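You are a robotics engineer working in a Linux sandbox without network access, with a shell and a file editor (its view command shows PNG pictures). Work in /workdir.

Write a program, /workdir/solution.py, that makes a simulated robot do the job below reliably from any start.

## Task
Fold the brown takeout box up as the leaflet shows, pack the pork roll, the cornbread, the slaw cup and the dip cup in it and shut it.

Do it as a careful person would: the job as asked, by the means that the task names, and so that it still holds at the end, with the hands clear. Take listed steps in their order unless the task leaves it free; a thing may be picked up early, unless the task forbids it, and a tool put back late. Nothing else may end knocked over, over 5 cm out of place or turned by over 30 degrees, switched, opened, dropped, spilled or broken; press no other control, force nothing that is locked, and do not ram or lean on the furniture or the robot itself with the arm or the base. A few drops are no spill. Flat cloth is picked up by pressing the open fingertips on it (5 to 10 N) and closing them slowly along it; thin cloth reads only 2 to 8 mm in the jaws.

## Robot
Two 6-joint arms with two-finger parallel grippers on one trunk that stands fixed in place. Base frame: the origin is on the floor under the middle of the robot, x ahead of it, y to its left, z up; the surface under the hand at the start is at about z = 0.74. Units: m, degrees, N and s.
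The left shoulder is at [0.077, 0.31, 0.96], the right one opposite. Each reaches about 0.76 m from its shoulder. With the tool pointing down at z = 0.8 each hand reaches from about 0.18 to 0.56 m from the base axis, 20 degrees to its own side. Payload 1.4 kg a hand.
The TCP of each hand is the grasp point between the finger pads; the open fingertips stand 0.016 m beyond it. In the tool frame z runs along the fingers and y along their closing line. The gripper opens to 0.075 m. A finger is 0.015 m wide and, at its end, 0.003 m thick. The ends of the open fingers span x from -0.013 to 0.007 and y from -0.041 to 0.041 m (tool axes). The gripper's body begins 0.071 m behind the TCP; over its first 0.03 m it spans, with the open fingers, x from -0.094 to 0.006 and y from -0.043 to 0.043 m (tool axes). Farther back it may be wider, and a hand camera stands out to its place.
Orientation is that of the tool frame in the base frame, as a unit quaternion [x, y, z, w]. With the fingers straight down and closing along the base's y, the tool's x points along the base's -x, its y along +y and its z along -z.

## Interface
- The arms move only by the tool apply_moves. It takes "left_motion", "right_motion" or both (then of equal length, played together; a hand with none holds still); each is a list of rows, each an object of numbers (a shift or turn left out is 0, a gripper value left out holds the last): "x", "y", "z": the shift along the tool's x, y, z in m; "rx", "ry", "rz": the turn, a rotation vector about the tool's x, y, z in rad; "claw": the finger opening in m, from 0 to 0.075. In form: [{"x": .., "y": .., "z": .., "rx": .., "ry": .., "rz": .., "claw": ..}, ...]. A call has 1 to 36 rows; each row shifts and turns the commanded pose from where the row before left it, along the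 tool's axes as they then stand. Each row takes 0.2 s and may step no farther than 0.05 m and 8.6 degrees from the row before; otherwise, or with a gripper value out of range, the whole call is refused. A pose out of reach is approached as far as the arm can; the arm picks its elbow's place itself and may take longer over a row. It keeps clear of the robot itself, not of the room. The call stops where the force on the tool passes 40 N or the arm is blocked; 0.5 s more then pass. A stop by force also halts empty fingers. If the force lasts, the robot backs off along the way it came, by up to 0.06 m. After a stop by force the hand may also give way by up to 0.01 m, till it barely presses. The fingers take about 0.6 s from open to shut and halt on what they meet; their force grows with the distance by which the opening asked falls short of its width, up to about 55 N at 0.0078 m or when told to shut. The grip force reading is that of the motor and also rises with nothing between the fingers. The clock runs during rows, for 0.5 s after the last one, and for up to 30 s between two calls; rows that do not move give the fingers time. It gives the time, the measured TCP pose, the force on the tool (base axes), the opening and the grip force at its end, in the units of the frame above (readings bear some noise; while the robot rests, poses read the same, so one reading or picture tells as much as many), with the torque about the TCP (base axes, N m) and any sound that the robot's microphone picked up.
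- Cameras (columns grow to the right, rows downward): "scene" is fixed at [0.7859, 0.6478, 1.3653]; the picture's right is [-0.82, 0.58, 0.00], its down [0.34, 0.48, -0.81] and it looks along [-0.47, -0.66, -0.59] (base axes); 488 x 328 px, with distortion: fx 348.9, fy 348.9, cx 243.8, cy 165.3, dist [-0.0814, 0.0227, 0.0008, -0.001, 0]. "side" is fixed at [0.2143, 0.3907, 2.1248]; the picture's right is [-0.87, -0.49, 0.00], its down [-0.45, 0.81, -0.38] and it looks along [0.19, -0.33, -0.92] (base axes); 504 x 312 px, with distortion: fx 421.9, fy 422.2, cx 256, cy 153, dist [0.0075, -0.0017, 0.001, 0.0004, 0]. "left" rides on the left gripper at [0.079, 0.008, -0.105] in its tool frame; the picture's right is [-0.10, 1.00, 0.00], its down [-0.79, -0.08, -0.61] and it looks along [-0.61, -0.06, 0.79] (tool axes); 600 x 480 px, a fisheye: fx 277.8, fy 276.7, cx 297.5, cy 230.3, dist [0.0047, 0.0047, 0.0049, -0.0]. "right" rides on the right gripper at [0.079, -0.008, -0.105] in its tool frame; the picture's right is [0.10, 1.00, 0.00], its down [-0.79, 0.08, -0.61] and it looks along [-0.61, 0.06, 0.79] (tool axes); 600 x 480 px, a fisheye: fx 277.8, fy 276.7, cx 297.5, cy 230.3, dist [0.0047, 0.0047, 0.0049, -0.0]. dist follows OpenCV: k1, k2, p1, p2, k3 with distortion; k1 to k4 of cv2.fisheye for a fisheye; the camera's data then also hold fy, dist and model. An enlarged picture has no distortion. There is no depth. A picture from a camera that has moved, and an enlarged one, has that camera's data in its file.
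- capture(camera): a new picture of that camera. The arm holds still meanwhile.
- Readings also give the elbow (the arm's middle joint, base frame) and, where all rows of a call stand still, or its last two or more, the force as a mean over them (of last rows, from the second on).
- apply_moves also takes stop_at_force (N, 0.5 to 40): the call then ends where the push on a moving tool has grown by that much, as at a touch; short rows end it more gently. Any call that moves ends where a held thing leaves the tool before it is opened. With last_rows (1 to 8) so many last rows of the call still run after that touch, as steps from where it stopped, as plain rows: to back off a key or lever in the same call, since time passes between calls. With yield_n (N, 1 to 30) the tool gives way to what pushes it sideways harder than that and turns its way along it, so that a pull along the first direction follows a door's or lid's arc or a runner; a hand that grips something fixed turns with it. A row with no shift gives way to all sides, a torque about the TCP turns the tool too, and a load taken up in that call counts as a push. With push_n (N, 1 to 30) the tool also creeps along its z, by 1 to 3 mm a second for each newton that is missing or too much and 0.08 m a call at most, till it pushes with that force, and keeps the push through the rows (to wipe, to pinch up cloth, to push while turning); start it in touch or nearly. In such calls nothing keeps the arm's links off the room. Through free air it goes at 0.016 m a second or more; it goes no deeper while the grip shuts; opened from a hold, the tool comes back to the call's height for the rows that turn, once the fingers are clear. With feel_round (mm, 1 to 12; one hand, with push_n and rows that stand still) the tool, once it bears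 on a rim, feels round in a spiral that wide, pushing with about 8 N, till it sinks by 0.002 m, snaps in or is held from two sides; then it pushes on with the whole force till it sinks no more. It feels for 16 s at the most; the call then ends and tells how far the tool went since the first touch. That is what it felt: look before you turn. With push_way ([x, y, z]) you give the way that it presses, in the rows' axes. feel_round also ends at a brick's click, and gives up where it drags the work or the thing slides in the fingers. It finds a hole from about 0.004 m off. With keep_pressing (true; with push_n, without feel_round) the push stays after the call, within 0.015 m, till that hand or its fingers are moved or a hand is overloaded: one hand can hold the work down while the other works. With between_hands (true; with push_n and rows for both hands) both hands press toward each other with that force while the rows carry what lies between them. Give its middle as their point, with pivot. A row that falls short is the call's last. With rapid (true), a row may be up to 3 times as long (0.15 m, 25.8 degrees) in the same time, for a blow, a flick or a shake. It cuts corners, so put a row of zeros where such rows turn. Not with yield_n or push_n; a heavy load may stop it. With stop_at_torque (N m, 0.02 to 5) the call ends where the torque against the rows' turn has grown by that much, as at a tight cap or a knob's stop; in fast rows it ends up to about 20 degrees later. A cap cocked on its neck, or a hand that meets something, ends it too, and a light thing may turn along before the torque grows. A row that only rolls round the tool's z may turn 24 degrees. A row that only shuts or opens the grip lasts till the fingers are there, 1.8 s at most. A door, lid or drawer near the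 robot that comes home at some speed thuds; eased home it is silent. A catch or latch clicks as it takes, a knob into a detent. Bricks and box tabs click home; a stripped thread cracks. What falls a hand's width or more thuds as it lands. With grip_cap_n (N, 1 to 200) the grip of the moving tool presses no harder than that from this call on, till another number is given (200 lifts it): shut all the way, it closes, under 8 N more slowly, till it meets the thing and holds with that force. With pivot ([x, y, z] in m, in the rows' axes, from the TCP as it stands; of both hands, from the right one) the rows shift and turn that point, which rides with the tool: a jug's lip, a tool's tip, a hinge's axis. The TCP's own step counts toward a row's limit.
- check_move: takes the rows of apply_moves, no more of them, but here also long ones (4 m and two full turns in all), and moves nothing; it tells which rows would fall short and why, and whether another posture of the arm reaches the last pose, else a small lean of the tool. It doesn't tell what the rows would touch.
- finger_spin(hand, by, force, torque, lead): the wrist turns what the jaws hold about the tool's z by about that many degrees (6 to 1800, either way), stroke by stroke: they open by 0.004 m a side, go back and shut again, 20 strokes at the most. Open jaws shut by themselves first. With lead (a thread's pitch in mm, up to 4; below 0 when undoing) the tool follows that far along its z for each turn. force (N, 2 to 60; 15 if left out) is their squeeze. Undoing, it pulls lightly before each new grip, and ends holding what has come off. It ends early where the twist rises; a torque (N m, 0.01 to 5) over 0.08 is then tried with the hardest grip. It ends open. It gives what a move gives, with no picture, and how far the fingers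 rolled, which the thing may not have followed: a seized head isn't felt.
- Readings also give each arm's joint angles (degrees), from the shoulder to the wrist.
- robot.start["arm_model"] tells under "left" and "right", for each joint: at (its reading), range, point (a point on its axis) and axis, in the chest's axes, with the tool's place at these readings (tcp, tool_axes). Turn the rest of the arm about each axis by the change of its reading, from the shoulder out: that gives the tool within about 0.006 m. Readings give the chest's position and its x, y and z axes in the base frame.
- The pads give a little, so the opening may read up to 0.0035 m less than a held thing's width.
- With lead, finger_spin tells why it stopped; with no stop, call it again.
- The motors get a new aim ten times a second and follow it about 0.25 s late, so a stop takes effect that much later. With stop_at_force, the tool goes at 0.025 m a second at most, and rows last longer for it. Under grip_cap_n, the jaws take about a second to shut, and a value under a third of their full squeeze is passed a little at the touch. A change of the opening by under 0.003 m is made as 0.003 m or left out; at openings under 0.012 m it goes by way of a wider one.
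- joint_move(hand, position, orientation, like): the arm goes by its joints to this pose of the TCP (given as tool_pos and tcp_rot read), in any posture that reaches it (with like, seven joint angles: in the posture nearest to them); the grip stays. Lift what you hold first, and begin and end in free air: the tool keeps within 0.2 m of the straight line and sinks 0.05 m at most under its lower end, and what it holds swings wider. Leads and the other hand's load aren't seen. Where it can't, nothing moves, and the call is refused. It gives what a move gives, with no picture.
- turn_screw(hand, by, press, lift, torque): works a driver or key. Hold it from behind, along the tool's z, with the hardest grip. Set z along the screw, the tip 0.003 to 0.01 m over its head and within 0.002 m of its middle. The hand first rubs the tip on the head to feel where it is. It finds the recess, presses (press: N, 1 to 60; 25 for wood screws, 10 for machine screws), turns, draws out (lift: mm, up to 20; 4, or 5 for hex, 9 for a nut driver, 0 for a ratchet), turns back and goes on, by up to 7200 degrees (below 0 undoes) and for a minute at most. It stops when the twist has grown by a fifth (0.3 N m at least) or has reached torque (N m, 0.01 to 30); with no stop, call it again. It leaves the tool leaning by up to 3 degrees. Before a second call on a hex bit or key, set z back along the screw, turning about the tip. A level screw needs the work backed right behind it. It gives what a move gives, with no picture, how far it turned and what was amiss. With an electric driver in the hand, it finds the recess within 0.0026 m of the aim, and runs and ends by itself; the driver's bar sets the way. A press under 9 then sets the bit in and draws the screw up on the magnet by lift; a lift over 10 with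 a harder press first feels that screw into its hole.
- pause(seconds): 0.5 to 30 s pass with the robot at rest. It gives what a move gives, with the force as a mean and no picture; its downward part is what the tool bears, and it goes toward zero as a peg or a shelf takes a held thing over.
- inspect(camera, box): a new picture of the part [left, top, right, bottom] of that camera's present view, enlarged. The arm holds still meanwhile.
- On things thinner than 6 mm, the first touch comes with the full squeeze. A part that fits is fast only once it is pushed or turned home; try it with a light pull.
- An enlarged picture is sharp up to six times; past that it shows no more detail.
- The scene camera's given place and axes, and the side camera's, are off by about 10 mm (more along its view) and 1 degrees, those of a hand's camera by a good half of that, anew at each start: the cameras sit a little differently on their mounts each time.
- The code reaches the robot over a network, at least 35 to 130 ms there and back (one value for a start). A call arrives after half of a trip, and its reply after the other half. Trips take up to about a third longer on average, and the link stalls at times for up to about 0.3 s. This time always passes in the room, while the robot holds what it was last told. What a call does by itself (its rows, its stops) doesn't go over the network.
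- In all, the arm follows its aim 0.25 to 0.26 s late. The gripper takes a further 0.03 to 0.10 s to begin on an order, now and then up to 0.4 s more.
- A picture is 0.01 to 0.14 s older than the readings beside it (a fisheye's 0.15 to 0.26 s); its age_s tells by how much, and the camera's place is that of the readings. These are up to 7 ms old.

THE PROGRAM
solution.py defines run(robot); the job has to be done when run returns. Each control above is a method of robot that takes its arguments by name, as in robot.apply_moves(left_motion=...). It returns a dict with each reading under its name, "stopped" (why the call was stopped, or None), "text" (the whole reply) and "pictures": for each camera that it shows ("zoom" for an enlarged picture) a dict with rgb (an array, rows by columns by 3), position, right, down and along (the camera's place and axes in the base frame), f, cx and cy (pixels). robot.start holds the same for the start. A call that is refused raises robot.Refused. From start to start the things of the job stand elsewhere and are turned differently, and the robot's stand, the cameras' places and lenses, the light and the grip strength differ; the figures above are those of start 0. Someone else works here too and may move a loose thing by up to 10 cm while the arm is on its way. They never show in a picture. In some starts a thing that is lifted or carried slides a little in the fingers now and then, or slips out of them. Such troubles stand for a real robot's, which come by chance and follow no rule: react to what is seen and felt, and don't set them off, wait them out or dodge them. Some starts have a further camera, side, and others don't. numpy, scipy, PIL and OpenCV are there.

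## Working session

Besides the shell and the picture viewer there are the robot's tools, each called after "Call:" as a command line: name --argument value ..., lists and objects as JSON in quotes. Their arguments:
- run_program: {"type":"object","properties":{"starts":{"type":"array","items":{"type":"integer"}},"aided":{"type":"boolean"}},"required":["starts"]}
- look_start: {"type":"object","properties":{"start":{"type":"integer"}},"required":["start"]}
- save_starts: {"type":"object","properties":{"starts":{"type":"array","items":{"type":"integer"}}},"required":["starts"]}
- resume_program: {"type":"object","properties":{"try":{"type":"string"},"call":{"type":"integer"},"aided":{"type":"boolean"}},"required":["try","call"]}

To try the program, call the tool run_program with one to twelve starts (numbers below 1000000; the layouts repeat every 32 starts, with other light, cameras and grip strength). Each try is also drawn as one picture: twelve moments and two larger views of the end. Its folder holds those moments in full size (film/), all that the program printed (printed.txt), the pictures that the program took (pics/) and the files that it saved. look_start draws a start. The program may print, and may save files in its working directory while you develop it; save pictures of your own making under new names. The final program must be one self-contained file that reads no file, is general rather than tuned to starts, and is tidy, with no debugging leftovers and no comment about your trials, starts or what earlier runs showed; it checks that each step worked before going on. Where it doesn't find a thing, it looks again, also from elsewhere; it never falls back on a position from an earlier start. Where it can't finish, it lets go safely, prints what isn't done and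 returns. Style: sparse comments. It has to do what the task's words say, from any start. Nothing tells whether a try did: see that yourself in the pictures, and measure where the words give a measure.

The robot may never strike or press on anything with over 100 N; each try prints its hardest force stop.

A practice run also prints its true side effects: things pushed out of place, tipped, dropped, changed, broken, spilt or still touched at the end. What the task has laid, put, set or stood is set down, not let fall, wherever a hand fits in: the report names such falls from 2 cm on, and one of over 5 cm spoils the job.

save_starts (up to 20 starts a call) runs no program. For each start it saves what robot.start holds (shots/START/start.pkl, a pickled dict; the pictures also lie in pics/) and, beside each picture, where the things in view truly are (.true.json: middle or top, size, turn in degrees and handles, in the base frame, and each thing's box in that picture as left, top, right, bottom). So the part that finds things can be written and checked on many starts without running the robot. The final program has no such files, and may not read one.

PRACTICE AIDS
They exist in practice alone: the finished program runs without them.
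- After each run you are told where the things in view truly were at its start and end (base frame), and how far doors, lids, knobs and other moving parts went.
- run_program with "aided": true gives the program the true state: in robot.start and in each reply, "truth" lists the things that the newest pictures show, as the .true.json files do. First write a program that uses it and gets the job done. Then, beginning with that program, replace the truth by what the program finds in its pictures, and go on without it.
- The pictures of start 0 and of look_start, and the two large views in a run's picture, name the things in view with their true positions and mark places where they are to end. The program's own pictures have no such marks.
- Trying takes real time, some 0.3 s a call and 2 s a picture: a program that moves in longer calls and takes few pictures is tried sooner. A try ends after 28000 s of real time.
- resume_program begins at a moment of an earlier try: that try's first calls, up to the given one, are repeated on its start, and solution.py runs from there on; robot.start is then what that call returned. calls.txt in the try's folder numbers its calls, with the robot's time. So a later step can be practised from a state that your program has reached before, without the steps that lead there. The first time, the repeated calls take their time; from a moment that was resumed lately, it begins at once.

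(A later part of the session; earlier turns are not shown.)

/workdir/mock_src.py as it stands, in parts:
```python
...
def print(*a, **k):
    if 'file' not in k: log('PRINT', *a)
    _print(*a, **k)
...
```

```bash
cd /workdir; grep -v Trouble /tmp/m1.txt /tmp/m2.txt -h | cut -c1-210; grep -h Trouble /tmp/m1.txt /tmp/m2.txt | sort | uniq -c; awk '/== top/{n++} n==1' runs/088_start17/log.txt | cut -c1-190 | head -90
```

```text
3 ok t 792 calls 479 cpu 85 S:dip  D99 near far H61 ffe nfe fbe S:corn H126 nbe H146 top H128 S:slaw pack fw H165 nw flap H152 back H20 shut
0 ok t 754 calls 465 cpu 71 near far H100 ffe H72 nfe fbe S:pork H134 nbe H161 top H113 S:corn pack fw H152 nw flap H126 back H20 shut
2 ok t 728 calls 435 cpu 60 near far S:corn H61 ffe S:corn H117 nfe fbe nbe top pack H221 fw nw flap H60 back shut
4 ok t 767 calls 467 cpu 80 D50 near H45 far H45 ffe nfe fbe H82 nbe H89 top S:corn S:dip  pack H213 fw H85 nw flap H141 back H28 shut
6 ok t 772 calls 447 cpu 78 D54 near far H20 ffe nfe fbe H156 nbe H141 top S:slaw pack fw H215 nw flap H161 back H0 shut
8 ok t 815 calls 482 cpu 78 S:corn D58 near H45 far H20 ffe nfe fbe H82 nbe H100 top S:slaw S:dip  pack H255 fw H85 nw flap H141 back H45 shut
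12 ok t 762 calls 465 cpu 93 S:corn S:dip  D139 near far H53 ffe nfe fbe H108 nbe H108 top S:slaw pack H256 fw nw flap H172 back H28 shut
14 ok t 852 calls 514 cpu 97 S:pork S:corn S:slaw S:dip  D221 D18 near H128 far H28 ffe nfe fbe H161 nbe H122 top S:corn S:slaw pack H215 fw nw flap H152 back H45 shut
16 Traceback (most recent call last):
  File "/workdir/mock.py", line 62, in <module>
    try: play_layout(int(n))
         ~~~~~~~~~~~^^^^^^^^
  File "/workdir/mock.py", line 55, in play_layout
    job.setup(LAY[n])
    ~~~~~~~~~^^^^^^^^
  File "/workdir/mock.py", line 38, in setup
    s.box=Box(*l['box']); s.leaflet=Leaflet(*l['leaflet']); s.table=table_of(l); s.foods={k:Food(k,*v) for k,v in l['foods'].items()}; s.watch(); s.events=[]
                                                                                                                                       ~~~~~~~^^
  File "/workdir/mock_src.py", line 1874, in watch
    self.rest(arm, target)
    ~~~~~~~~~^^^^^^^^^^^^^
  File "/workdir/mock_src.py", line 1867, in rest
    self.travel(arm, *arm.pose(q), arm.claw)
    ~~~~~~~~~~~^^^^^^^^^^^^^^^^^^^^^^^^^^^^^
  File "/workdir/mock_src.py", line 1862, in travel
    arm.path([Point(*pose, claw=claw) for pose in thin(arm, way)], step=0.048, turn=8.4, grip_cap_n=200)
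    ~~~~~~~~^^^^^^^^^^^^^^^^^^^^^^^^^^^^^^^^^^^^^^^^^^^^^^^^^^^^^^^^^^^^^^^^^^^^^^^^^^^^^^^^^^^^^^^^^^^^
  File "/workdir/mock_src.py", line 962, in path
    play({self: way}, **options)
    ~~~~^^^^^^^^^^^^^^^^^^^^^^^^
  File "/workdir/mock_src.py", line 1062, in play
    stopped = send(poses, claws, options)
  File "/workdir/mock_src.py", line 1032, in send
    reply = arms[0].robot.apply_moves(**motions, **options)
  File "/workdir/mock_src.py", line 2648, in call
    try: r = getattr(s.r, name)(**kw)
             ~~~~~~~~~~~~~~~~~~^^^^^^
  File "/workdir/mock.py", line 32, in apply_moves
    assert norm(vec(r['x'],r['y'],r['z']))<=0.05 and np.degrees(norm(vec(r['rx'],r['ry'],r['rz'])))<=8.6 and 0<=r.get('claw',0)<=0.075,r
           ^^^^^^^^^^^^^^^^^^^^^^^^^^^^^^^^^^^^^^^^^^^^^^^^^^^^^^^^^^^^^^^^^^^^^^^^^^^^^^^^^^^^^^^^^^^^^^^^^^^^^^^^^^^^^^^^^^^^^^^^^^^
AssertionError: {'x': -0.007080635359511132, 'y': -0.0013779789008697156, 'z': 0.007902760115060877, 'rx': 0.11280101362931287, 'ry': -0.02169882990203578, 'rz': 0.05645641310041281, 'claw': 0.0751}

18 ok t 780 calls 465 cpu 77 D54 near H45 far S:corn H45 ffe nfe H40 fbe nbe top H102 S:pork pack H204 fw H45 nw flap H161 back shut
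20 Traceback (most recent call last):
  File "/workdir/mock.py", line 62, in <module>
    try: play_layout(int(n))
         ~~~~~~~~~~~^^^^^^^^
  File "/workdir/mock.py", line 55, in play_layout
    job.setup(LAY[n])
    ~~~~~~~~~^^^^^^^^
  File "/workdir/mock.py", line 38, in setup
    s.box=Box(*l['box']); s.leaflet=Leaflet(*l['leaflet']); s.table=table_of(l); s.foods={k:Food(k,*v) for k,v in l['foods'].items()}; s.watch(); s.events=[]
                                                                                                                                       ~~~~~~~^^
  File "/workdir/mock_src.py", line 1874, in watch
    self.rest(arm, target)
    ~~~~~~~~~^^^^^^^^^^^^^
  File "/workdir/mock_src.py", line 1867, in rest
    self.travel(arm, *arm.pose(q), arm.claw)
    ~~~~~~~~~~~^^^^^^^^^^^^^^^^^^^^^^^^^^^^^
  File "/workdir/mock_src.py", line 1862, in travel
    arm.path([Point(*pose, claw=claw) for pose in thin(arm, way)], step=0.048, turn=8.4, grip_cap_n=200)
    ~~~~~~~~^^^^^^^^^^^^^^^^^^^^^^^^^^^^^^^^^^^^^^^^^^^^^^^^^^^^^^^^^^^^^^^^^^^^^^^^^^^^^^^^^^^^^^^^^^^^
  File "/workdir/mock_src.py", line 962, in path
    play({self: way}, **options)
    ~~~~^^^^^^^^^^^^^^^^^^^^^^^^
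  File "/workdir/mock_src.py", line 1062, in play
    stopped = send(poses, claws, options)
  File "/workdir/mock_src.py", line 1032, in send
    reply = arms[0].robot.apply_moves(**motions, **options)
  File "/workdir/mock_src.py", line 2648, in call
    try: r = getattr(s.r, name)(**kw)
             ~~~~~~~~~~~~~~~~~~^^^^^^
  File "/workdir/mock.py", line 32, in apply_moves
    assert norm(vec(r['x'],r['y'],r['z']))<=0.05 and np.degrees(norm(vec(r['rx'],r['ry'],r['rz'])))<=8.6 and 0<=r.get('claw',0)<=0.075,r
           ^^^^^^^^^^^^^^^^^^^^^^^^^^^^^^^^^^^^^^^^^^^^^^^^^^^^^^^^^^^^^^^^^^^^^^^^^^^^^^^^^^^^^^^^^^^^^^^^^^^^^^^^^^^^^^^^^^^^^^^^^^^
AssertionError: {'x': -0.007014814116950968, 'y': -0.008476302164833022, 'z': 0.012604721604345804, 'rx': -0.007377917582474873, 'ry': 0.06301133628697689, 'rz': 0.12832599854183796, 'claw': 0.0751}

22 ok t 764 calls 473 cpu 93 S:pork S:corn S:dip  D116 near H45 far H20 ffe nfe fbe H82 nbe H60 top pack H255 fw nw flap H156 back H40 shut
24 ok t 796 calls 486 cpu 75 S:pork S:slaw S:dip  D99 near H28 far H20 ffe nfe fbe H108 nbe H63 top S:corn pack H241 fw nw flap H152 back H89 shut
26 Traceback (most recent call last):
  File "/workdir/mock.py", line 62, in <module>
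    try: play_layout(int(n))
         ~~~~~~~~~~~^^^^^^^^
  File "/workdir/mock.py", line 55, in play_layout
    job.setup(LAY[n])
    ~~~~~~~~~^^^^^^^^
  File "/workdir/mock.py", line 38, in setup
    s.box=Box(*l['box']); s.leaflet=Leaflet(*l['leaflet']); s.table=table_of(l); s.foods={k:Food(k,*v) for k,v in l['foods'].items()}; s.watch(); s.events=[]
                                                                                                                                       ~~~~~~~^^
  File "/workdir/mock_src.py", line 1874, in watch
    self.rest(arm, target)
    ~~~~~~~~~^^^^^^^^^^^^^
  File "/workdir/mock_src.py", line 1867, in rest
    self.travel(arm, *arm.pose(q), arm.claw)
    ~~~~~~~~~~~^^^^^^^^^^^^^^^^^^^^^^^^^^^^^
  File "/workdir/mock_src.py", line 1862, in travel
    arm.path([Point(*pose, claw=claw) for pose in thin(arm, way)], step=0.048, turn=8.4, grip_cap_n=200)
    ~~~~~~~~^^^^^^^^^^^^^^^^^^^^^^^^^^^^^^^^^^^^^^^^^^^^^^^^^^^^^^^^^^^^^^^^^^^^^^^^^^^^^^^^^^^^^^^^^^^^
  File "/workdir/mock_src.py", line 962, in path
    play({self: way}, **options)
    ~~~~^^^^^^^^^^^^^^^^^^^^^^^^
  File "/workdir/mock_src.py", line 1062, in play
    stopped = send(poses, claws, options)
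  File "/workdir/mock_src.py", line 1032, in send
    reply = arms[0].robot.apply_moves(**motions, **options)
  File "/workdir/mock_src.py", line 2648, in call
    try: r = getattr(s.r, name)(**kw)
             ~~~~~~~~~~~~~~~~~~^^^^^^
  File "/workdir/mock.py", line 32, in apply_moves
    assert norm(vec(r['x'],r['y'],r['z']))<=0.05 and np.degrees(norm(vec(r['rx'],r['ry'],r['rz'])))<=8.6 and 0<=r.get('claw',0)<=0.075,r
           ^^^^^^^^^^^^^^^^^^^^^^^^^^^^^^^^^^^^^^^^^^^^^^^^^^^^^^^^^^^^^^^^^^^^^^^^^^^^^^^^^^^^^^^^^^^^^^^^^^^^^^^^^^^^^^^^^^^^^^^^^^^
AssertionError: {'x': -0.032999577723106625, 'y': -0.022984736201101322, 'z': 0.009312326704160222, 'rx': 0.04928283105024807, 'ry': -0.05796687580833759, 'rz': 0.06615960020410888, 'claw': 0.0751}

28 ok t 792 calls 475 cpu 92 S:pork S:dip  D137 near H85 far H40 ffe nfe fbe S:slaw H82 nbe H108 top pack H251 fw nw flap H179 back H45 shut
30 ok t 729 calls 434 cpu 60 near far S:corn H67 ffe nfe H80 fbe nbe H40 top H140 pack fw H179 nw flap H128 back shut
5 ok t 710 calls 432 cpu 71 D22 near far H45 ffe H60 nfe fbe nbe H40 top H165 pack fw H184 nw flap H63 back shut
7 ok t 810 calls 478 cpu 75 S:slaw D64 near H45 far ffe nfe fbe S:dip  H89 nbe H128 top H117 S:pork pack fw H197 nw flap H161 back H100 shut
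9 ok t 685 calls 407 cpu 59 D138 near H67 far ffe nfe fbe nbe top pack fw H102 nw flap H63 back shut
11 ok t 768 calls 467 cpu 93 S:pork S:dip  D65 near far H63 ffe nfe fbe H161 nbe H170 top S:corn pack H190 fw nw flap H146 back H63 shut
13 ok t 708 calls 434 cpu 61 D74 near far H72 ffe S:corn H85 nfe fbe nbe top H152 pack fw H108 nw flap H63 back shut
15 Traceback (most recent call last):
  File "/workdir/mock.py", line 62, in <module>
    try: play_layout(int(n))
         ~~~~~~~~~~~^^^^^^^^
  File "/workdir/mock.py", line 55, in play_layout
    job.setup(LAY[n])
    ~~~~~~~~~^^^^^^^^
  File "/workdir/mock.py", line 38, in setup
    s.box=Box(*l['box']); s.leaflet=Leaflet(*l['leaflet']); s.table=table_of(l); s.foods={k:Food(k,*v) for k,v in l['foods'].items()}; s.watch(); s.events=[]
                                                                                                                                       ~~~~~~~^^
  File "/workdir/mock_src.py", line 1874, in watch
    self.rest(arm, target)
    ~~~~~~~~~^^^^^^^^^^^^^
  File "/workdir/mock_src.py", line 1867, in rest
    self.travel(arm, *arm.pose(q), arm.claw)
    ~~~~~~~~~~~^^^^^^^^^^^^^^^^^^^^^^^^^^^^^
  File "/workdir/mock_src.py", line 1862, in travel
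    arm.path([Point(*pose, claw=claw) for pose in thin(arm, way)], step=0.048, turn=8.4, grip_cap_n=200)
    ~~~~~~~~^^^^^^^^^^^^^^^^^^^^^^^^^^^^^^^^^^^^^^^^^^^^^^^^^^^^^^^^^^^^^^^^^^^^^^^^^^^^^^^^^^^^^^^^^^^^
  File "/workdir/mock_src.py", line 962, in path
    play({self: way}, **options)
    ~~~~^^^^^^^^^^^^^^^^^^^^^^^^
  File "/workdir/mock_src.py", line 1062, in play
    stopped = send(poses, claws, options)
  File "/workdir/mock_src.py", line 1032, in send
    reply = arms[0].robot.apply_moves(**motions, **options)
  File "/workdir/mock_src.py", line 2648, in call
    try: r = getattr(s.r, name)(**kw)
             ~~~~~~~~~~~~~~~~~~^^^^^^
  File "/workdir/mock.py", line 32, in apply_moves
    assert norm(vec(r['x'],r['y'],r['z']))<=0.05 and np.degrees(norm(vec(r['rx'],r['ry'],r['rz'])))<=8.6 and 0<=r.get('claw',0)<=0.075,r
           ^^^^^^^^^^^^^^^^^^^^^^^^^^^^^^^^^^^^^^^^^^^^^^^^^^^^^^^^^^^^^^^^^^^^^^^^^^^^^^^^^^^^^^^^^^^^^^^^^^^^^^^^^^^^^^^^^^^^^^^^^^^
AssertionError: {'x': -0.02684634537298064, 'y': -0.0276016376826961, 'z': 0.018090463616276267, 'rx': 0.03869235777666971, 'ry': -0.054912636095449795, 'rz': 0.06084543553840646, 'claw': 0.0751}

19 ok t 709 calls 433 cpu 72 S:pork D193 near far ffe H36 nfe H45 fbe nbe top H184 pack fw H108 nw flap H63 back shut
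21 ok t 709 calls 436 cpu 78 D33 near far H45 ffe nfe S:corn H140 fbe nbe top pack H221 fw H45 nw flap H134 back shut
23 ok t 714 calls 447 cpu 81 S:pork S:corn S:slaw D215 near far H15 ffe nfe fbe nbe top pack H200 fw H40 nw flap H60 back shut
25 ok t 772 calls 468 cpu 75 S:pork S:slaw D72 near H45 far H28 ffe nfe fbe H102 nbe H89 top S:corn pack H228 fw nw flap H144 back shut
27 ok t 788 calls 468 cpu 75 S:pork S:dip  D30 near far H72 ffe nfe fbe H128 nbe H108 top H117 pack fw H190 nw flap H161 back H63 shut
29 ok t 777 calls 468 cpu 76 S:corn S:slaw S:dip  D147 near far H42 ffe nfe fbe H144 nbe H156 top pack H261 fw nw flap H161 back H89 shut
31 ok t 825 calls 504 cpu 94 S:corn S:slaw S:dip  D199 D15 near H117 far H45 ffe nfe fbe H152 nbe H120 top S:pork S:dip  pack H197 fw nw flap H134 back H40 shut
== top (try 1) call 489 t 647 cpu 70 [386.7 -190.6 -179.8]
 nip 0.80 top right level -2.0 top 40 [0. -0.4 -0.9] [0. 0.9 -0.4]
 glance right 32 0.83 36 [-1.3 -1.3 -0.4]
 497 press A (-8.3 1.3) B (68.5 -1.0) phi -1.7 w 74.8 sq 0.3 <378 -191 180> front=-0 top=0 inner=0
 498 close A (-4.6 1.3) B (60.4 -1.0) phi -2.1 w 63.0 sq 1.1 <378 -187 180> front=-0 top=0 inner=0
 499 top A (-5.1 -0.5) B (41.0 37.9) phi 39.8 w 58.0 sq 0.1 <379 -187 180> front=-0 top=5 inner=-2
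 fit 0.98 361
 LOOK 504 True err [-0.7 0.4 -0.6] top=3/5 near=90/88 nbe=80/83 nfe=78/80 far=88/88 fbe=84/85 ffe=79/77 
 nip 0.84 top right level -2.0 top 40 [0. -0.4 -0.9] [0. 0.9 -0.4]
 glance right 30 0.83 36 [-0.7 -1.1 -0.7]
 512 press A (-8.9 2.3) B (68.0 -0.3) phi -1.9 w 75.0 sq 0.2 <379 -187 180> front=-0 top=5 inner=-2
 513 close A (-4.0 1.9) B (60.6 -0.5) phi -2.1 w 62.7 sq 3.9 <379 -183 180> front=-0 top=4 inner=-1
 514 top A (-3.6 -0.1) B (42.2 38.2) phi 40.0 w 57.7 sq 0.0 <379 -183 180> front=-0 top=10 inner=-1
 fit 0.98 362
 LOOK 519 True err [-0.4 0.2 -0.6] top=8/10 near=92/88 nbe=80/82 nfe=78/80 far=88/87 fbe=85/85 ffe=79/77 
 nip 0.84 top right level -2.0 top 40 [0. -0.4 -0.9] [0. 0.9 -0.4]
 glance right 30 0.83 36 [-1. -0.2 -0.5]
 525 press A (-8.1 1.5) B (68.9 0.2) phi -1.0 w 75.0 sq 0.4 <379 -183 180> front=-0 top=10 inner=-1
 526 close A (-6.0 1.8) B (58.6 -0.1) phi -1.7 w 62.7 sq 5.7 <379 -181 180> front=-0 top=10 inner=-1
 527 top A (-6.2 -0.1) B (39.7 38.1) phi 39.8 w 57.7 sq 0.1 <379 -181 180> front=-0 top=38 inner=13
 fit 0.98 357
 LOOK 532 True err [0. 0.2 -0.6] top=13/14 near=94/88 nbe=80/82 nfe=78/80 far=88/87 fbe=84/85 ffe=79/77 
 nip 0.84 top right level -2.0 top 40 [0. -0.4 -0.9] [0. 0.9 -0.4]
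 glance right 31 0.83 36 [-2.3 0.8 -0.1]
 540 press A (-7.2 1.6) B (69.6 1.4) phi -0.2 w 74.8 sq 0.9 <379 -181 180> front=-0 top=14 inner=-1
 541 close A (-5.1 1.5) B (58.5 0.9) phi -0.6 w 61.6 sq 4.9 <379 -179 180> front=-0 top=14 inner=-0
 542 top A (-5.9 0.0) B (39.8 37.9) phi 39.6 w 57.4 sq 0.1 <379 -180 180> front=-0 top=42 inner=12
 fit 0.97 369
 LOOK 547 True err [-0.7 0.1 -0.5] top=15/16 near=96/88 nbe=80/82 nfe=78/80 far=88/87 fbe=85/85 ffe=79/77 
 nip 0.84 top right level -2.0 top 40 [0. -0.4 -0.9] [0. 0.9 -0.4]
 glance right 30 0.84 37 [-0.6 -0.7 -0.4]
 555 press A (-8.6 1.7) B (67.9 2.0) phi 0.2 w 74.5 sq 0.0 <379 -180 180> front=-0 top=16 inner=-1
 556 close A (-6.1 1.6) B (57.5 1.3) phi -0.3 w 61.6 sq 5.9 <379 -178 180> front=-0 top=16 inner=-0
 557 top A (-5.8 -0.1) B (38.9 37.3) phi 39.8 w 56.3 sq 0.0 <379 -179 180> front=-0 top=45 inner=12
 fit 0.97 363
 LOOK 562 True err [-0.2 0.6 -0.6] top=18/19 near=98/88 nbe=80/82 nfe=78/80 far=88/87 fbe=85/85 ffe=79/77 WRONG ['near']
 nip 0.78 top right level -2.0 top 40 [0. -0.4 -0.9] [0. 0.9 -0.4]
 glance right 31 0.80 35 [-1. 0.7 -0.9]
 568 press A (-9.1 0.7) B (67.9 1.2) phi 0.4 w 75.0 sq 0.0 <379 -179 180> front=-0 top=19 inner=-1
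 569 close A (-5.6 1.0) B (56.9 1.1) phi 0.1 w 60.5 sq 3.1 <379 -177 180> front=-0 top=19 inner=0
 570 top A (-6.2 -1.0) B (38.7 36.3) phi 39.7 w 56.3 sq 0.1 <379 -177 180> front=-0 top=48 inner=11
 fit 0.97 367
 LOOK 575 True err [-0.4 0.8 -0.6] top=20/21 near=89/88 nbe=80/82 nfe=78/79 far=88/87 fbe=84/85 ffe=79/77 
 pair 0.92 top left z [-0.4 -0.1 -0.9] x [0.9 -0.1 -0.4] pin [-0. 60.] [-0.4 -0.5 -0.8]
 pin right [3.3 -3.5 -1.8]
 glance left 79 1.00 77 [-0.4 -1. 1. ]
 586 inner 0 20 0 err [-1 -1 -2] pin [0 0] <379 -178 180> front=-0 top=19 inner=-0
 587 inner 8 27 4 err [0 0 -3] pin [0 0] <379 -178 180> front=4 top=29 inner=3
 588 inner 22 27 4 err [-1 1 -2] pin [0 0] <379 -178 180> front=12 top=36 inner=6
 589 inner 38 27 4 err [0 -5 -3] pin [0 0] <379 -178 180 t1> front=21 top=41 inner=8
 590 inner 55 27 4 err [0 1 2] pin [0 -1] <379 -178 180> front=43 top=41 inner=8
 591 inner 72 27 4 err [0 2 2] pin [0 0] <379 -178 180> front=61 top=42 inner=8
 592 inner 90 27 4 err [0 0 1] pin [0 0] <379 -178 180> front=79 top=40 inner=8
 593 inner 55 22 2 err [0 1 -3] pin [0 0] <379 -178 180> front=52 top=26 inner=3
 594 inner 45 22 2 err [1 1 1] pin [0 0] <379 -178 180> front=44 top=25 inner=2
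 595 inner 62 24 3 err [-2 2 4] pin [0 0] <379 -178 180> front=59 top=27 inner=3
 596 inner 78 26 4 err [-2 2 2] pin [0 0] <379 -178 180> front=76 top=29 inner=3
 597 inner 90 35 6 err [-1 5 -1] pin [0 -1] <379 -178 180> front=91 top=34 inner=5
 598 inner 90 80 -22 err [1 -12 2] pin [-1 1] <379 -178 180> front=90 top=34 inner=4
 599 inner 90 80 10 err [3 -13 7] pin [-1 1] <379 -178 180> front=92 top=46 inner=9
 600 inner 90 80 36 err [4 -18 12] pin [-1 2] <379 -178 180> front=93 top=56 inner=5
 601 inner 90 80 57 err [4 -15 25] pin [-1 2] <379 -178 180> front=93 top=59 inner=5
 602 inner 90 80 69 err [2 -18 32] pin [-1 2] <379 -178 180> front=93 top=63 inner=5
 !! 603 apply_moves stopped in row 1 (left hand): the arm was blocked (hand on something outside); the commanded pose is now the measured one
PRINT Trouble at the step "top": the left arm was held up (stopped in row 1 (left hand): the arm was blocked (hand on something outside); the commanded pose is now the measured one)
 !! 605 joint_move 
 !! 607 joint_move 
 fit 0.95 597
 LOOK 613 True err [-1.7 0.7 -0.1] front=51/51 top=32/31 near=83/83 nbe=78/82 nfe=73/82 far=83/? fbe=85/85 ffe=84/82 WRONG ['near front ear']
 FOOD 617 cornbread err [-0.9 -0.6 1.3] 0.84 230 
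 FOOD 617 slaw cup err [-0.3 1.1 0. ] 0.65 72 
 FOOD 617 dip cup err [-2.6 -1.7 0. ] 0.59 90 
 FOOD 617 pork roll err [-2.2 1.6 0.5] 0.73 97 
```

```bash
cd /workdir && for s in 1 2 5 13; do echo "## $s"; awk '/== top/{n++} n>=1' runs/088_start$s/log.txt | grep -E "inner (90|78)|clamp|push|pair|PRINT|LOOK.*front" | sed -E 's/<[^>]*>//; s/ +/ /g; s/pin \[[^]]*\]//; s/(front|top|inner)=//g' | cut -c1-150 | head -22; done
```

```text
## 1
 LOOK 657 True err [0.2 0.2 -0.5] 18/19 near=86/86 nbe=83/? nfe=80/82 far=87/87 fbe=86/86 ffe=69/78 WRONG ['far front ear']
 pair 0.94 top left z [-0.4 -0.1 -0.9] x [0.9 -0.2 -0.4]  [0.4 -0.5 -0.8]
 687 inner 90 27 4 err [0 -3 2]  77 42 9
 691 inner 78 26 4 err [1 -1 -5]  77 28 3
 692 inner 90 35 6 err [1 -4 -4]  91 30 3
 693 inner 90 80 -22 err [3 -16 0]  91 31 3
 694 inner 90 80 10 err [4 -10 6]  93 53 9
 695 inner 90 80 36 err [4 -10 15]  93 59 12
 696 inner 90 80 57 err [4 -11 24]  92 66 13
PRINT Trouble at the step "top": the left arm was held up (stopped in row 2 (left hand): the arm was blocked (hand on something outside); the commande
 LOOK 707 True err [1.7 3.3 -0.1] 52/51 33/34 near=84/84 nbe=83/84 nfe=78/83 far=84/? fbe=84/86 ffe=72/? 
 pair 0.97 top left z [-0.5 -0.1 -0.8] x [0.8 0.1 -0.5]  [0.4 -0.3 -0.9]
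 724 inner 90 33 4 err [2 -7 -5]  84 33 1
 728 inner 78 26 4 err [0 3 -1]  75 35 1
 729 inner 90 35 6 err [0 3 -2]  88 41 2
 730 inner 90 80 -22 err [2 -11 1]  88 45 3
 731 inner 90 80 10 err [4 -12 4]  92 56 9
 732 inner 90 80 36 err [5 -11 10]  91 59 31
 733 inner 90 80 57 err [6 -12 19]  91 59 36
PRINT Trouble at the step "top": the left arm was held up (stopped in row 2 (left hand): the force on the tool passed its limit at 41 N (the readings 
 LOOK 745 True err [0.9 3.4 -0.3] 52/? 66/46 0/23 near=86/87 nbe=82/84 nfe=80/85 far=87/87 fbe=85/86 ffe=79/? WRONG ['top', 'inner']
 LOOK 766 True err [1.2 1.4 -0.7] 51/? 47/46 23/23 near=87/87 nbe=83/84 nfe=81/85 far=86/86 fbe=85/86 ffe=85/? 
## 2
 pair 0.95 top left z [0. 0.1 -1. ] x [1. -0. 0.]  [0.2 -0.5 -0.9]
 601 inner 90 27 4 err [2 0 -1]  83 37 7
 605 inner 78 26 4 err [-2 2 2]  78 27 3
 606 inner 90 35 6 err [-2 4 1]  91 34 5
 607 inner 90 80 -22 err [-1 -8 3]  91 37 6
 608 inner 90 80 10 err [-1 -5 2]  91 57 15
 609 inner 90 80 36 err [-1 -6 4]  91 54 43
 610 inner 90 80 57 err [5 -8 -31]  89 62 98
 611 inner 90 80 69 err [4 0 -14]  88 53 99
 clamp 27.400000000000002 1.8 [2. 5.3 -16.6] 89 53 106 near=87 nbe=87 nfe=90 far=87 fbe=79 ffe=90
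 clamp 19.8 2.3 [2.2 1.5 -17.2] 90 54 114 near=88 nbe=87 nfe=90 far=88 fbe=79 ffe=90
 clamp 13.5 3.2 [2.3 -1.3 -16.5] 90 55 120 near=88 nbe=87 nfe=90 far=88 fbe=78 ffe=90
 clamp 11.9 22.7 [2.8 -3.5 -16.9] 90 57 120 near=88 nbe=87 nfe=90 far=88 fbe=78 ffe=90
 clamp 11.2 49.6 [2.8 -4.5 -16.9] 90 58 120 near=88 nbe=87 nfe=90 far=88 fbe=78 ffe=90
 push 8 30 1.00 11.2 30.5 [1.5 -4.4 -2.6] 0 90 57 120 near=88 nbe=87 nfe=90 far=88 fbe=78 ffe=90
 push 14 40 1.00 11.2 30.2 [2.4 -5.3 -4.2] 0 90 57 120 near=88 nbe=87 nfe=90 far=88 fbe=78 ffe=90
 push 18 15 0.99 11.6 15.8 [2.7 -5.4 -5.4] 0 90 57 120 near=88 nbe=87 nfe=90 far=88 fbe=78 ffe=90
 push 18 8 0.99 11.6 10.6 [2.8 -5.4 -5.4] 0 90 57 120 near=88 nbe=87 nfe=90 far=88 fbe=78 ffe=90
 LOOK 633 True err [0.7 -2.7 -0.8] 49/51 77/23 98/72 near=82/? nbe=86/87 nfe=87/84 far=88/87 fbe=78/? ffe=91/85 WRONG ['top', 'inner']
 pair 0.95 top left z [-0.4 0.1 -0.9] x [0.9 0.2 -0.4]  [-0. -0.2 -1. ]
PRINT Trouble at the step "top": the left arm was held up (out of reach)
 LOOK 657 True err [-1.5 -1.4 -0.7] 52/51 25/25 72/71 near=83/84 nbe=83/87 nfe=85/84 far=87/86 fbe=78/? ffe=96/84 WRONG ['far front ear']
## 5
 pair 0.92 top left z [-0.4 -0.1 -0.9] x [0.9 -0.2 -0.4]  [-0.1 -0.8 -0.6]
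 569 inner 90 27 4 err [3 7 3]  71 44 8
 573 inner 78 26 4 err [-5 1 5]  62 34 4
 574 inner 90 35 6 err [-5 11 4]  81 40 6
 575 inner 90 80 -22 err [2 -17 2]  74 40 6
 576 inner 90 80 10 err [10 -21 -13]  91 29 3
 577 inner 90 80 36 err [11 -21 -4]  92 30 3
 578 inner 90 80 57 err [11 -18 10]  93 31 3
 579 inner 90 80 69 err [10 -17 22]  94 32 3
 clamp 26.9 0.0 [-0.4 -16.8 5.9] 92 32 2 near=81 nbe=82 nfe=100 far=80 fbe=80 ffe=99
 clamp 20.6 0.0 [-1.2 -15.3 3.9] 91 31 3 near=81 nbe=82 nfe=95 far=80 fbe=80 ffe=95
 clamp 14.6 0.0 [-1.2 -12.8 3.3] 90 31 3 near=81 nbe=82 nfe=93 far=80 fbe=80 ffe=93
 clamp 8.8 0.1 [-1.5 -11.1 2.2] 89 31 4 near=81 nbe=82 nfe=92 far=80 fbe=80 ffe=92
 clamp 0.0 31.1 [-2.5 -9.5 0.3] 90 34 4 near=81 nbe=82 nfe=94 far=80 fbe=80 ffe=94
 LOOK 593 True err [-0.5 0. 0. ] 46/51 75/24 98/1 near=80/81 nbe=82/82 nfe=89/82 far=82/? fbe=78/? ffe=89/82 WRONG ['top', 'inner']
 pair 0.92 top left z [-0.1 0.1 -1. ] x [1. 0.2 -0.1]  [0.2 -0.4 -0.9]
 607 inner 90 27 4 err [1 -6 0]  92 24 1
 611 inner 78 26 4 err [1 1 0]  79 25 1
 612 inner 90 35 6 err [-1 2 0]  91 34 4
 613 inner 90 80 -22 err [-1 -10 3]  91 38 6
 614 inner 90 80 10 err [0 -8 5]  92 43 29
 615 inner 90 80 36 err [0 -8 9]  91 41 53
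## 13
 LOOK 514 True err [-1.2 0.3 -0.1] 14/14 near=83/84 nbe=79/82 nfe=75/84 far=90/89 fbe=77/79 ffe=73/71 WRONG ['near front ear']
 pair 0.92 top left z [-0.3 -0.1 -1. ] x [1. -0.2 -0.3]  [-0.2 -0.7 -0.6]
 554 inner 90 27 4 err [0 3 1]  80 37 8
 558 inner 78 26 4 err [-3 4 2]  75 28 3
 559 inner 90 35 6 err [-3 5 1]  90 30 4
 560 inner 90 80 -22 err [2 -15 2]  87 31 5
 561 inner 90 80 10 err [3 -15 6]  92 38 6
 562 inner 90 80 36 err [3 -18 12]  93 50 6
 563 inner 90 80 57 err [3 -16 23]  93 59 6
 564 inner 90 80 69 err [3 -19 34]  92 64 5
 clamp 27.099999999999998 0.0 [1.5 -11.2 37.7] 92 70 5 near=84 nbe=80 nfe=108 far=84 fbe=79 ffe=108
 clamp 20.7 0.0 [1.7 -8.8 37.1] 92 70 5 near=84 nbe=80 nfe=106 far=84 fbe=79 ffe=106
 clamp 14.5 0.0 [1.9 -6.4 36.5] 91 69 5 near=84 nbe=80 nfe=104 far=84 fbe=79 ffe=104
 clamp 8.7 0.1 [2.4 -4.3 35.7] 91 68 5 near=84 nbe=80 nfe=102 far=85 fbe=79 ffe=102
 clamp 0.0 45.7 [3.2 -3. 35.3] 88 69 4 near=84 nbe=80 nfe=94 far=85 fbe=79 ffe=94
 LOOK 578 True err [-0.4 0.4 -0.1] 52/51 75/38 98/1 near=85/? nbe=78/80 nfe=87/84 far=85/? fbe=77/79 ffe=90/83 WRONG ['top', 'inner']
 pair 0.95 top left z [0. 0.1 -1. ] x [1. 0.1 0. ]  [0.1 -0.3 -0.9]
 590 inner 90 38 4 err [0 -8 4]  91 37 1
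 594 inner 78 26 4 err [-1 1 1]  70 42 2
 595 inner 90 35 6 err [-1 4 -1]  84 49 3
 596 inner 90 80 -22 err [0 -9 -1]  82 56 5
 597 inner 90 80 10 err [0 -1 -2]  90 68 10
```

```bash
cd /workdir && ls dev; grep -l "click, click" runs/*/printed.txt runs/*/log.txt 2>/dev/null | tail -5; grep -n "def \|^class " dev/*.py | grep -i -E "roll|saddle|lock|front"
```

```text
act.py
act_old.py
cal.py
cam.py
core.py
dbg.py
do.py
food.py
front.py
lib0.py
lib1.py
model.py
plan.py
vis.py
x1.py
runs/072_start17/log.txt
dev/act.py:126:    def axes(self, roll):
dev/act.py:129:    def point(self, roll, width, lift=0.0, down=0.0, inward=0.0, share=0.0, twist=0.0):
dev/act.py:137:    def width(self, start, roll):
dev/act_old.py:125:    def axes(self, roll):
dev/act_old.py:128:    def point(self, roll, width, lift=0.0, down=0.0, inward=0.0, share=0.0, twist=0.0):
dev/act_old.py:136:    def width(self, start, roll):
dev/do.py:146:    def roll_front(self, hands=('left', 'right')):
dev/do.py:220:    def land(self, arm, bite, roll, share):
dev/do.py:227:    def let_go(self, arm, bite, roll):
dev/front.py:6:class Rollover:
dev/front.py:9:    def __init__(self, box, along, pitch, flip, under):
dev/front.py:29:    def axes(self, roll):
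dev/front.py:32:    def rate(self, hand, things):
dev/front.py:39:    def swept(self, hand, n=8):
dev/front.py:44:def plan_front(B, things, hands=('left', 'right')):
dev/front.py:65:def follow(a, h, way, look=None):
dev/lib1.py:17:def aim(az,tilt,roll=0):
dev/plan.py:194:class Saddle(Straddle):
dev/plan.py:207:class Rollover(Sweep):
dev/plan.py:316:    def point(self, roll, width, lift=0.0, down=0.0, inward=0.0, share=0.0, twist=0.0):
dev/plan.py:324:    def slip(self, arm, roll):
dev/plan.py:328:    def width(self, roll, angle):
dev/plan.py:331:    def carried(self, roll, start, angle):
dev/plan.py:336:    def shown(self, roll, width):
```

```bash
cd /workdir && cut -c1-170 runs/072_start17/log.txt | sed -E 's/ +/ /g' | head -50; sed -n 146,176p dev/do.py
```

```text
14 40 [ 0.5 -1. -2.7] [-4.6 3.8 17.4] 0.0092 33.6 [405 -244 175] fw=90 iw=110 ls=90 top=70
18 15 [ 1.8 -1.9 -5.2] [-3.5 4.3 19.2] 0.0098 18.3 [405 -244 175] fw=90 iw=101 ls=90 top=79
NOTE left heard: click, click
18 15 [ 1.8 -1.9 -5.3] [-2.8 2.6 19.9] 0.0098 18.3 [405 -244 175] fw=90 iw=101 ls=90 top=79
18 8 [ 2.8 -1.8 -16.2] [ 0.4 -0.7 15.1] 0.0106 10.2 [405 -243 175] fw=90 iw=99 ls=90 top=81
[405 -243 175] fw=90 iw=99 ls=90 top=81
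best 0.9603429077667622 [-0.1 -0.1 0.1] [ 0.1 -0.5 -0.9] [ 0.5 0.8 -0.4] 0.040290453
3 [-0.6 1.7 -1.2] [-5.6 -1. 3.6] [404 -244 174] fw=90 iw=99 ls=90 top=81
7 [ 0.2 1.7 -1.6] [-5.5 -1. 8.1] [404 -244 174] fw=90 iw=99 ls=90 top=81
11 [-0.1 2.3 -2. ] [-4.9 0.3 11.7] [404 -244 174] fw=90 iw=99 ls=90 top=81
15 [ 0.1 2.8 -2.1] [-3.1 -0.4 16.2] [404 -244 174] fw=90 iw=99 ls=90 top=81
19 [ 0.6 3.3 -2.4] [-0.3 -0.5 20.1] [404 -244 174] fw=90 iw=99 ls=90 top=81
up [404 -244 174] fw=90 iw=99 lfe=90 ls=90 top=81
open [404 -245 174] fw=90 iw=98 lfe=90 ls=90 top=81
[404 -245 174] fw=90 iw=98 lfe=90 ls=90 top=81
    def roll_front(self, hands=('left', 'right')):
        box = self.box
        spots = [box.w(x, y, CARD) for x in (-0.05, 0, 0.05) for y in (0.0, 0.03, 0.06)]
        arm, holder, sweep, R = self.pair([Rollover(box, along) for along in (-0.02, 0, 0.02)], spots, 10, hands)
        tips = self.stroke(arm, holder, R, sweep.touches)
        tip = sweep.clamp.tips(R) + tips[-1] - sweep.touches[-1].tips(R)
        self.robot.capture(camera=arm.name)
        for width in (0.027, 0.021, 0.015, 0.009, 0.0):
            self.braced(arm, holder, [(tip - box.R[:, 1] * 0.0 , R, -UP * 2, ZERO, width, 3)], grip_cap_n=40)
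            log('clamp', arm.width, arm.last[arm.name + '_finger_force'], (arm.pos - tip) @ box.R * 1000, tstr(arm.last))
        self.robot.capture(camera=arm.name); self.robot.capture(camera=holder.name)
        self.braced(arm, holder, [(tip, R, -UP * 8, ZERO, None, 6)], grip_cap_n=30)
        log('down', arm.width, (arm.pos - tip) @ box.R * 1000, tstr(arm.last))
        return arm, holder, tip, R

    def drag(self, goal, spots, load=10):
        box = self.box
        score, arm, spot, stance = plan_drag(self.arms.values(), box, goal, spots, self.things, load)
        log('DRAG', arm.name, '%.2f' % score, spot * 1000, stance[:, 2], stance[:, 0])
        if score < 0:
            raise Failed('no way to slide the box')
        R = box.R @ stance
        tip = box.w(spot) + UP * lowest(R)
        self.travel(arm, tip + UP * 0.05, R, WIDE)
        arm.go(tip + UP * 0.006)
        arm.settle(2)
        arm.path([(tip - UP * 0.002, R, ZERO, ZERO, None, 2), (tip, R, -UP * load, ZERO, None, 2)])
        p, Q = arm.true(arm.raw)
        held = box.b(p), box.R.T @ Q

        def carried():
```

```bash
cd /workdir && for r in 071 070 069; do echo "## $r"; [ -f runs/${r}_start17/log.txt ] && grep -v "^$" runs/${r}_start17/log.txt | sed -E 's/\[[0-9]+ -[0-9]+ [0-9]+\]//; s/ +/ /g; s/ls=[0-9]+//; s/rs=[0-9]+//' | cut -c1-130 | tail -32 | head -32; done | head -64; python3 - <<'E'
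from PIL import Image
import glob
print(sorted(glob.glob('/workdir/runs/088_start17/pics/*.png'))[-3:])
E
```

```text
## 071
open fw=64 iw=62 lfe=88  top=56
3 [ 4.7 -1.5 -1.4] [ 1.1 -4.8 5.5] fw=50 iw=64 lfe=88  top=57
8 [ 5.2 -2.1 -4.2] [-1.8 3.9 10.5] fw=50 iw=64 lfe=88  top=57
13 [ 7.1 -1.8 -5.4] [ 1.4 -2.7 12.3] fw=50 iw=64 lfe=88  top=57
18 [ 9.2 -1.9 -7.1] [ 0.6 1.1 18. ] fw=50 iw=64 lfe=88  top=57
NOTE left stopped in row 3 (left hand): the arm was blocked (hand on something outside); the commanded pose is now the measured on
24 [ 2.1 -2.6 -1. ] [ 0.7 -0.9 3.3] fw=50 iw=64 lfe=88  top=57
NOTE left stopped in row 7 (left hand): the arm was blocked (hand on something outside); the commanded pose is now the measured on
30 [ 1.6 0.3 -0.8] [-0.8 2.7 1.3] fw=50 iw=64 lfe=88  top=57
up fw=50 iw=63 lfe=88  top=56
 fw=50 iw=63 lfe=88  top=56
## 070
plan 0.85 left inner [58. 89. 96.] z [-0.6 0. -0.8] x [ 0.8 -0.1 -0.6] pin [ 0. 60.] [ 0. -0.3 -0.9] t 2
 inner -0 22 -1 err [-2.1 -1.7 -0.8] push [ 1.7 -0.5 1.9] pin [ 0. -0.5] lfe=84  top=22
 inner 8 27 4 err [-1.6 -3.1 -2.8] push [ 3.7 -1.6 5.3] pin [-0.2 -0.8] iw=4 lfe=84  top=32
 inner 22 27 4 err [-1.1 -1.6 -1. ] push [ 4.3 -2.3 5.4] pin [-0.2 -0.8] fw=12 iw=6 lfe=84  top=38
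 inner 38 27 4 err [ -0.6 -10.1 -8.2] push [ 5. -1.6 5.9] pin [-0.2 -0.9] fw=17 iw=8 lfe=84  top=46
 inner 55 27 4 err [ -0.3 -10.7 -6.7] push [2.7 1.3 3.1] pin [-0.2 -0.8] fw=30 iw=10 lfe=84  top=52
 inner 72 27 4 err [0.2 2.2 3.2] push [ 0.3 2.2 -0.9] pin [-0.2 -0.6] fw=63 iw=7 lfe=87  top=43
 inner 90 27 4 err [0.2 0.9 2.5] push [ 0.1 1.8 -1.5] pin [-0.3 -0.5] fw=80 iw=7 lfe=89  top=42
 inner 55 22 2 err [ 1.7 1.1 -0.4] push [ 3.6 -3.1 4.8] pin [-0. 0.1] fw=54 iw=3 lfe=86  top=29
 inner 45 22 2 err [1.2 3.1 6.3] push [-1. 0.8 -1.4] pin [-0. 0.1] fw=46 iw=2 lfe=84  top=28
 inner 62 24 3 err [-0.5 1.3 3.8] push [-0.4 1.2 -0.7] pin [-0.1 -0.5] fw=62 iw=2 lfe=86  top=28
 inner 78 26 4 err [-0.3 2.7 2.3] push [ 0.2 1.2 -0.7] pin [-0.1 -0.7] fw=78 iw=2 lfe=88  top=31
 inner 90 35 6 err [ 0.7 3.4 -0.4] push [ 0.5 1.3 -1.7] pin [-0. -1.] fw=90 iw=5 lfe=91  top=38
 inner 90 80 -22 err [ 0.2 -7.9 1.9] push [-0.5 -0. -3.6] pin [0.1 0.1] fw=90 iw=6 lfe=91  top=41
 inner 90 80 10 err [ 0.6 -7.3 -3.2] push [-0.5 0.6 -6.2] pin [-0. 0.1] fw=90 iw=11 lfe=91  top=77
 inner 90 80 36 err [ 1.1 -6.6 0.1] push [-1. 1. -9.8] pin [-0. 0.1] fw=90 iw=12 lfe=90  top=98
 inner 90 80 57 err [-0.7 2.9 1.3] push [-1.1 0.9 -9.9] pin [-0. 0.1] fw=90 iw=30 lfe=90  top=98
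 inner 90 80 69 err [ 0.5 0.6 -2.8] push [-0.4 0.1 -8.1] pin [-0. 0.1] fw=90 iw=53 lfe=90  top=98
NOTE stopped in row 3 (left hand): the held thing left the tool; the commanded pose is now the measured one
clamp 0.0258 4.4 [-5.6 7.3 -1.5] fw=90 iw=61 lfe=90  top=97
clamp 0.0224 12.6 [-5.8 6.5 -1.2] fw=90 iw=73 lfe=90  top=88
clamp 0.0168 19.8 [-5.7 5.1 -0.9] fw=90 iw=93 lfe=91  top=75
clamp 0.0104 15.5 [-5.9 3. -0.4] fw=90 iw=109 lfe=91  top=69
clamp 0.0092 33.5 [-5.5 2.9 -0.7] fw=90 iw=110 lfe=90  top=70
down 0.0092 [-3.5 3.5 -2.7] fw=90 iw=110 lfe=90  top=70
open fw=90 iw=106 lfe=90  top=70
## 069
plan 0.85 left inner [57. 89. 96.] z [-0.6 0. -0.8] x [ 0.8 -0.1 -0.6] pin [ 0. 60.] [ 0. -0.3 -0.9] t 2
 inner -0 22 -1 err [-4.3 -0.6 0.2] push [ 3. -1.7 3.2] pin [-0. -0.7] lfe=84  top=22
 inner 8 27 4 err [-4.1 -2.1 -1.4] push [ 4. -1.6 5.3] pin [ 0. -1.1] fw=2 iw=4 lfe=84  top=33
 inner 22 27 4 err [-3.6 -0.1 0.2] push [ 5.5 -3.1 6.3] pin [ 0. -1.2] fw=13 iw=6 lfe=84  top=39
 inner 38 27 4 err [-2.1 -9.4 -7.1] push [ 6. -2.3 6.5] pin [ 0.1 -1.1] fw=17 iw=8 lfe=84  top=45
 inner 55 27 4 err [-1.4 -7. -4.6] push [ 4.4 -0. 3.9] pin [ 0.1 -1. ] fw=32 iw=10 lfe=84  top=53
 inner 72 27 4 err [1.2 3.1 3.4] push [ 0.8 2.1 -0.9] pin [ 0.1 -1. ] fw=61 iw=8 lfe=86  top=46
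 inner 90 27 4 err [1.6 3.2 2.4] push [ 0.7 1.2 -1.2] pin [ 0.1 -0.5] fw=80 iw=8 lfe=89  top=44
 inner 55 22 2 err [ 1.8 3.3 -2.5] push [ 5.3 -4.8 6.4] pin [0.2 0.3] fw=54 iw=3 lfe=86  top=30
 inner 45 22 2 err [1.3 2.1 2.6] push [ 0.9 -0.8 0.8] pin [0.2 0.3] fw=45 iw=2 lfe=84  top=28
 inner 62 24 3 err [0.9 2. 3.3] push [0.5 0.5 0.3] pin [ 0.2 -0.4] fw=62 iw=2 lfe=86  top=28
 inner 78 26 4 err [0.9 3.6 1.2] push [0.7 0.8 0.2] pin [ 0.1 -1.2] fw=78 iw=2 lfe=88  top=31
 inner 90 35 6 err [ 1.4 3.5 -1.4] push [ 0.7 1. -1. ] pin [ 0.1 -1.3] fw=90 iw=4 lfe=91  top=38
 inner 90 80 -17 err [ 0.8 -10.8 3.8] push [-0.6 0.4 -2.8] pin [0.1 0.4] fw=90 iw=5 lfe=91  top=41
 inner 90 80 10 err [ 1.2 -5.3 -0.5] push [-0.9 0.8 -4.8] pin [0.1 0.8] fw=90 iw=11 lfe=92  top=73
 inner 90 80 33 err [ 0.9 -2.7 0.9] push [-1. 0.9 -6.2] pin [0.1 0.7] fw=90 iw=11 lfe=91  top=92
 inner 90 80 52 err [-0. 3.7 4.6] push [-1.7 1.1 -8.1] pin [0.1 0.7] fw=90 iw=14 lfe=90  top=98
 inner 90 80 69 err [-3.7 1.2 9.3] push [-1.9 1.4 -9.4] pin [-0. 0.7] fw=90 iw=31 lfe=90  top=98
 inner 90 80 79 err [-5.2 -1.2 15.1] push [ -3.5 3.1 -11.5] pin [-0. 0.9] fw=90 iw=51 lfe=90  top=98
clamp 0.0171 [-9. 2.2 18.9] fw=90 iw=60 lfe=90  top=97
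down 0.0165 [-7. 2.9 16.6] fw=90 iw=61 lfe=90  top=97
open fw=86 iw=44 lfe=89  top=84
['/workdir/runs/088_start17/pics/762_zoom.png', '/workdir/runs/088_start17/pics/763_right.png', '/workdir/runs/088_start17/pics/764_left.png']
```

```bash
cd /workdir && for s in 12 10 1 3 7; do echo "## $s"; awk '/== far front ear/{n++} n==1' runs/088_start$s/log.txt | grep -E "pair|ffe .* err|glance|PRINT" | sed -E 's/<[^>]*>//; s/ +/ /g' | cut -c1-140 | head -8; done
```

```text
## 12
 glance right 94 0.75 118 [1.1 -0.9 1.3]
 glance right 140 0.96 143 [0.2 -0.1 0.2]
 glance right 137 0.94 143 [0.8 -2.6 1.2]
 pair 0.35 far front ear right z [0. -0.5 -0.9] x [0.6 0.7 -0.4] pin [50. -120.] [-0. 0.3 -0.9]
 glance right 44 0.88 50 [1.3 -1.4 0.1]
 426 ffe 5 err [-2 -4 2] pin [0 0] far=85 ffe=-2
 427 ffe 26 err [1 1 -1] pin [0 0] far=93 ffe=13
 428 ffe 46 err [-9 -2 -2] pin [0 0] far=96 ffe=19
## 10
 glance right 94 0.76 123 [0. -0.5 0.9]
 pair 0.64 far front ear right z [0.2 -0.3 -0.9] x [-0.3 0.9 -0.3] pin [50. -120.] [-0.7 0.4 -0.6]
 glance right 78 0.88 84 [1.3 -1.2 0.3]
 320 ffe 3 err [2 0 0] pin [0 0] far=87 ffe=2
 321 ffe 24 err [-3 -1 -1] pin [0 0] far=88 ffe=16
 322 ffe 45 err [-2 1 -1] pin [1 -1] far=93 ffe=34
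 323 ffe 66 err [-13 -4 -1] pin [1 0] far=94 ffe=34
 324 ffe 87 err [-20 -14 1] pin [2 -2] far=100 ffe=34
## 1
 glance right 98 0.78 122 [1. -0.9 1. ]
 pair 0.64 far front ear right z [0.2 -0.3 -0.9] x [0. 1. -0.3] pin [50. -120.] [-0.2 0.3 -0.9]
 glance right 66 0.88 69 [0.3 -2. -0.9]
 307 ffe -4 err [2 -3 1] pin [-1 1] far=86 ffe=-4
 308 ffe 18 err [-3 1 0] pin [0 0] far=86 ffe=13
 309 ffe 40 err [-2 2 -1] pin [0 0] far=90 ffe=35
 310 ffe 62 err [-10 -3 -2] pin [0 0] far=93 ffe=42
 311 ffe 84 err [-19 -15 0] pin [0 -1] far=96 ffe=42
## 3
 glance right 112 0.89 122 [0.3 -1.7 2.1]
 pair 0.79 far front ear right z [0. -0.2 -1. ] x [0.3 0.9 -0.2] pin [50. -180.] [-0.3 -0. -0.9]
 glance right 55 0.76 62 [1.2 -3. 2.1]
 405 ffe 1 err [-2 1 -2] pin [0 0] far=89 ffe=-4
 406 ffe 22 err [1 1 -3] pin [0 0] far=91 ffe=20
 407 ffe 43 err [-4 -2 0] pin [0 -1] far=92 ffe=34
 408 ffe 65 err [4 9 -5] pin [1 -1] far=90 ffe=75
 409 ffe 86 err [-1 -1 -1] pin [0 -1] far=86 ffe=83
## 7
 glance right 115 0.92 119 [2. 0.6 -1.6]
 pair 0.70 far front ear right z [0.3 -0.2 -0.9] x [-0.3 0.9 -0.3] pin [50. -120.] [-0.3 0.2 -0.9]
 glance right 65 0.79 77 [-1.2 -0.7 0.2]
 492 ffe -0 err [3 4 -1] pin [0 0] far=84 ffe=2
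 493 ffe 21 err [-1 -1 -1] pin [0 0] far=84 ffe=17
 494 ffe 43 err [-4 0 -2] pin [0 0] far=84 ffe=36
 495 ffe 64 err [3 8 -6] pin [0 -1] far=87 ffe=72
 496 ffe 86 err [-2 -5 -1] pin [0 -1] far=86 ffe=75
```

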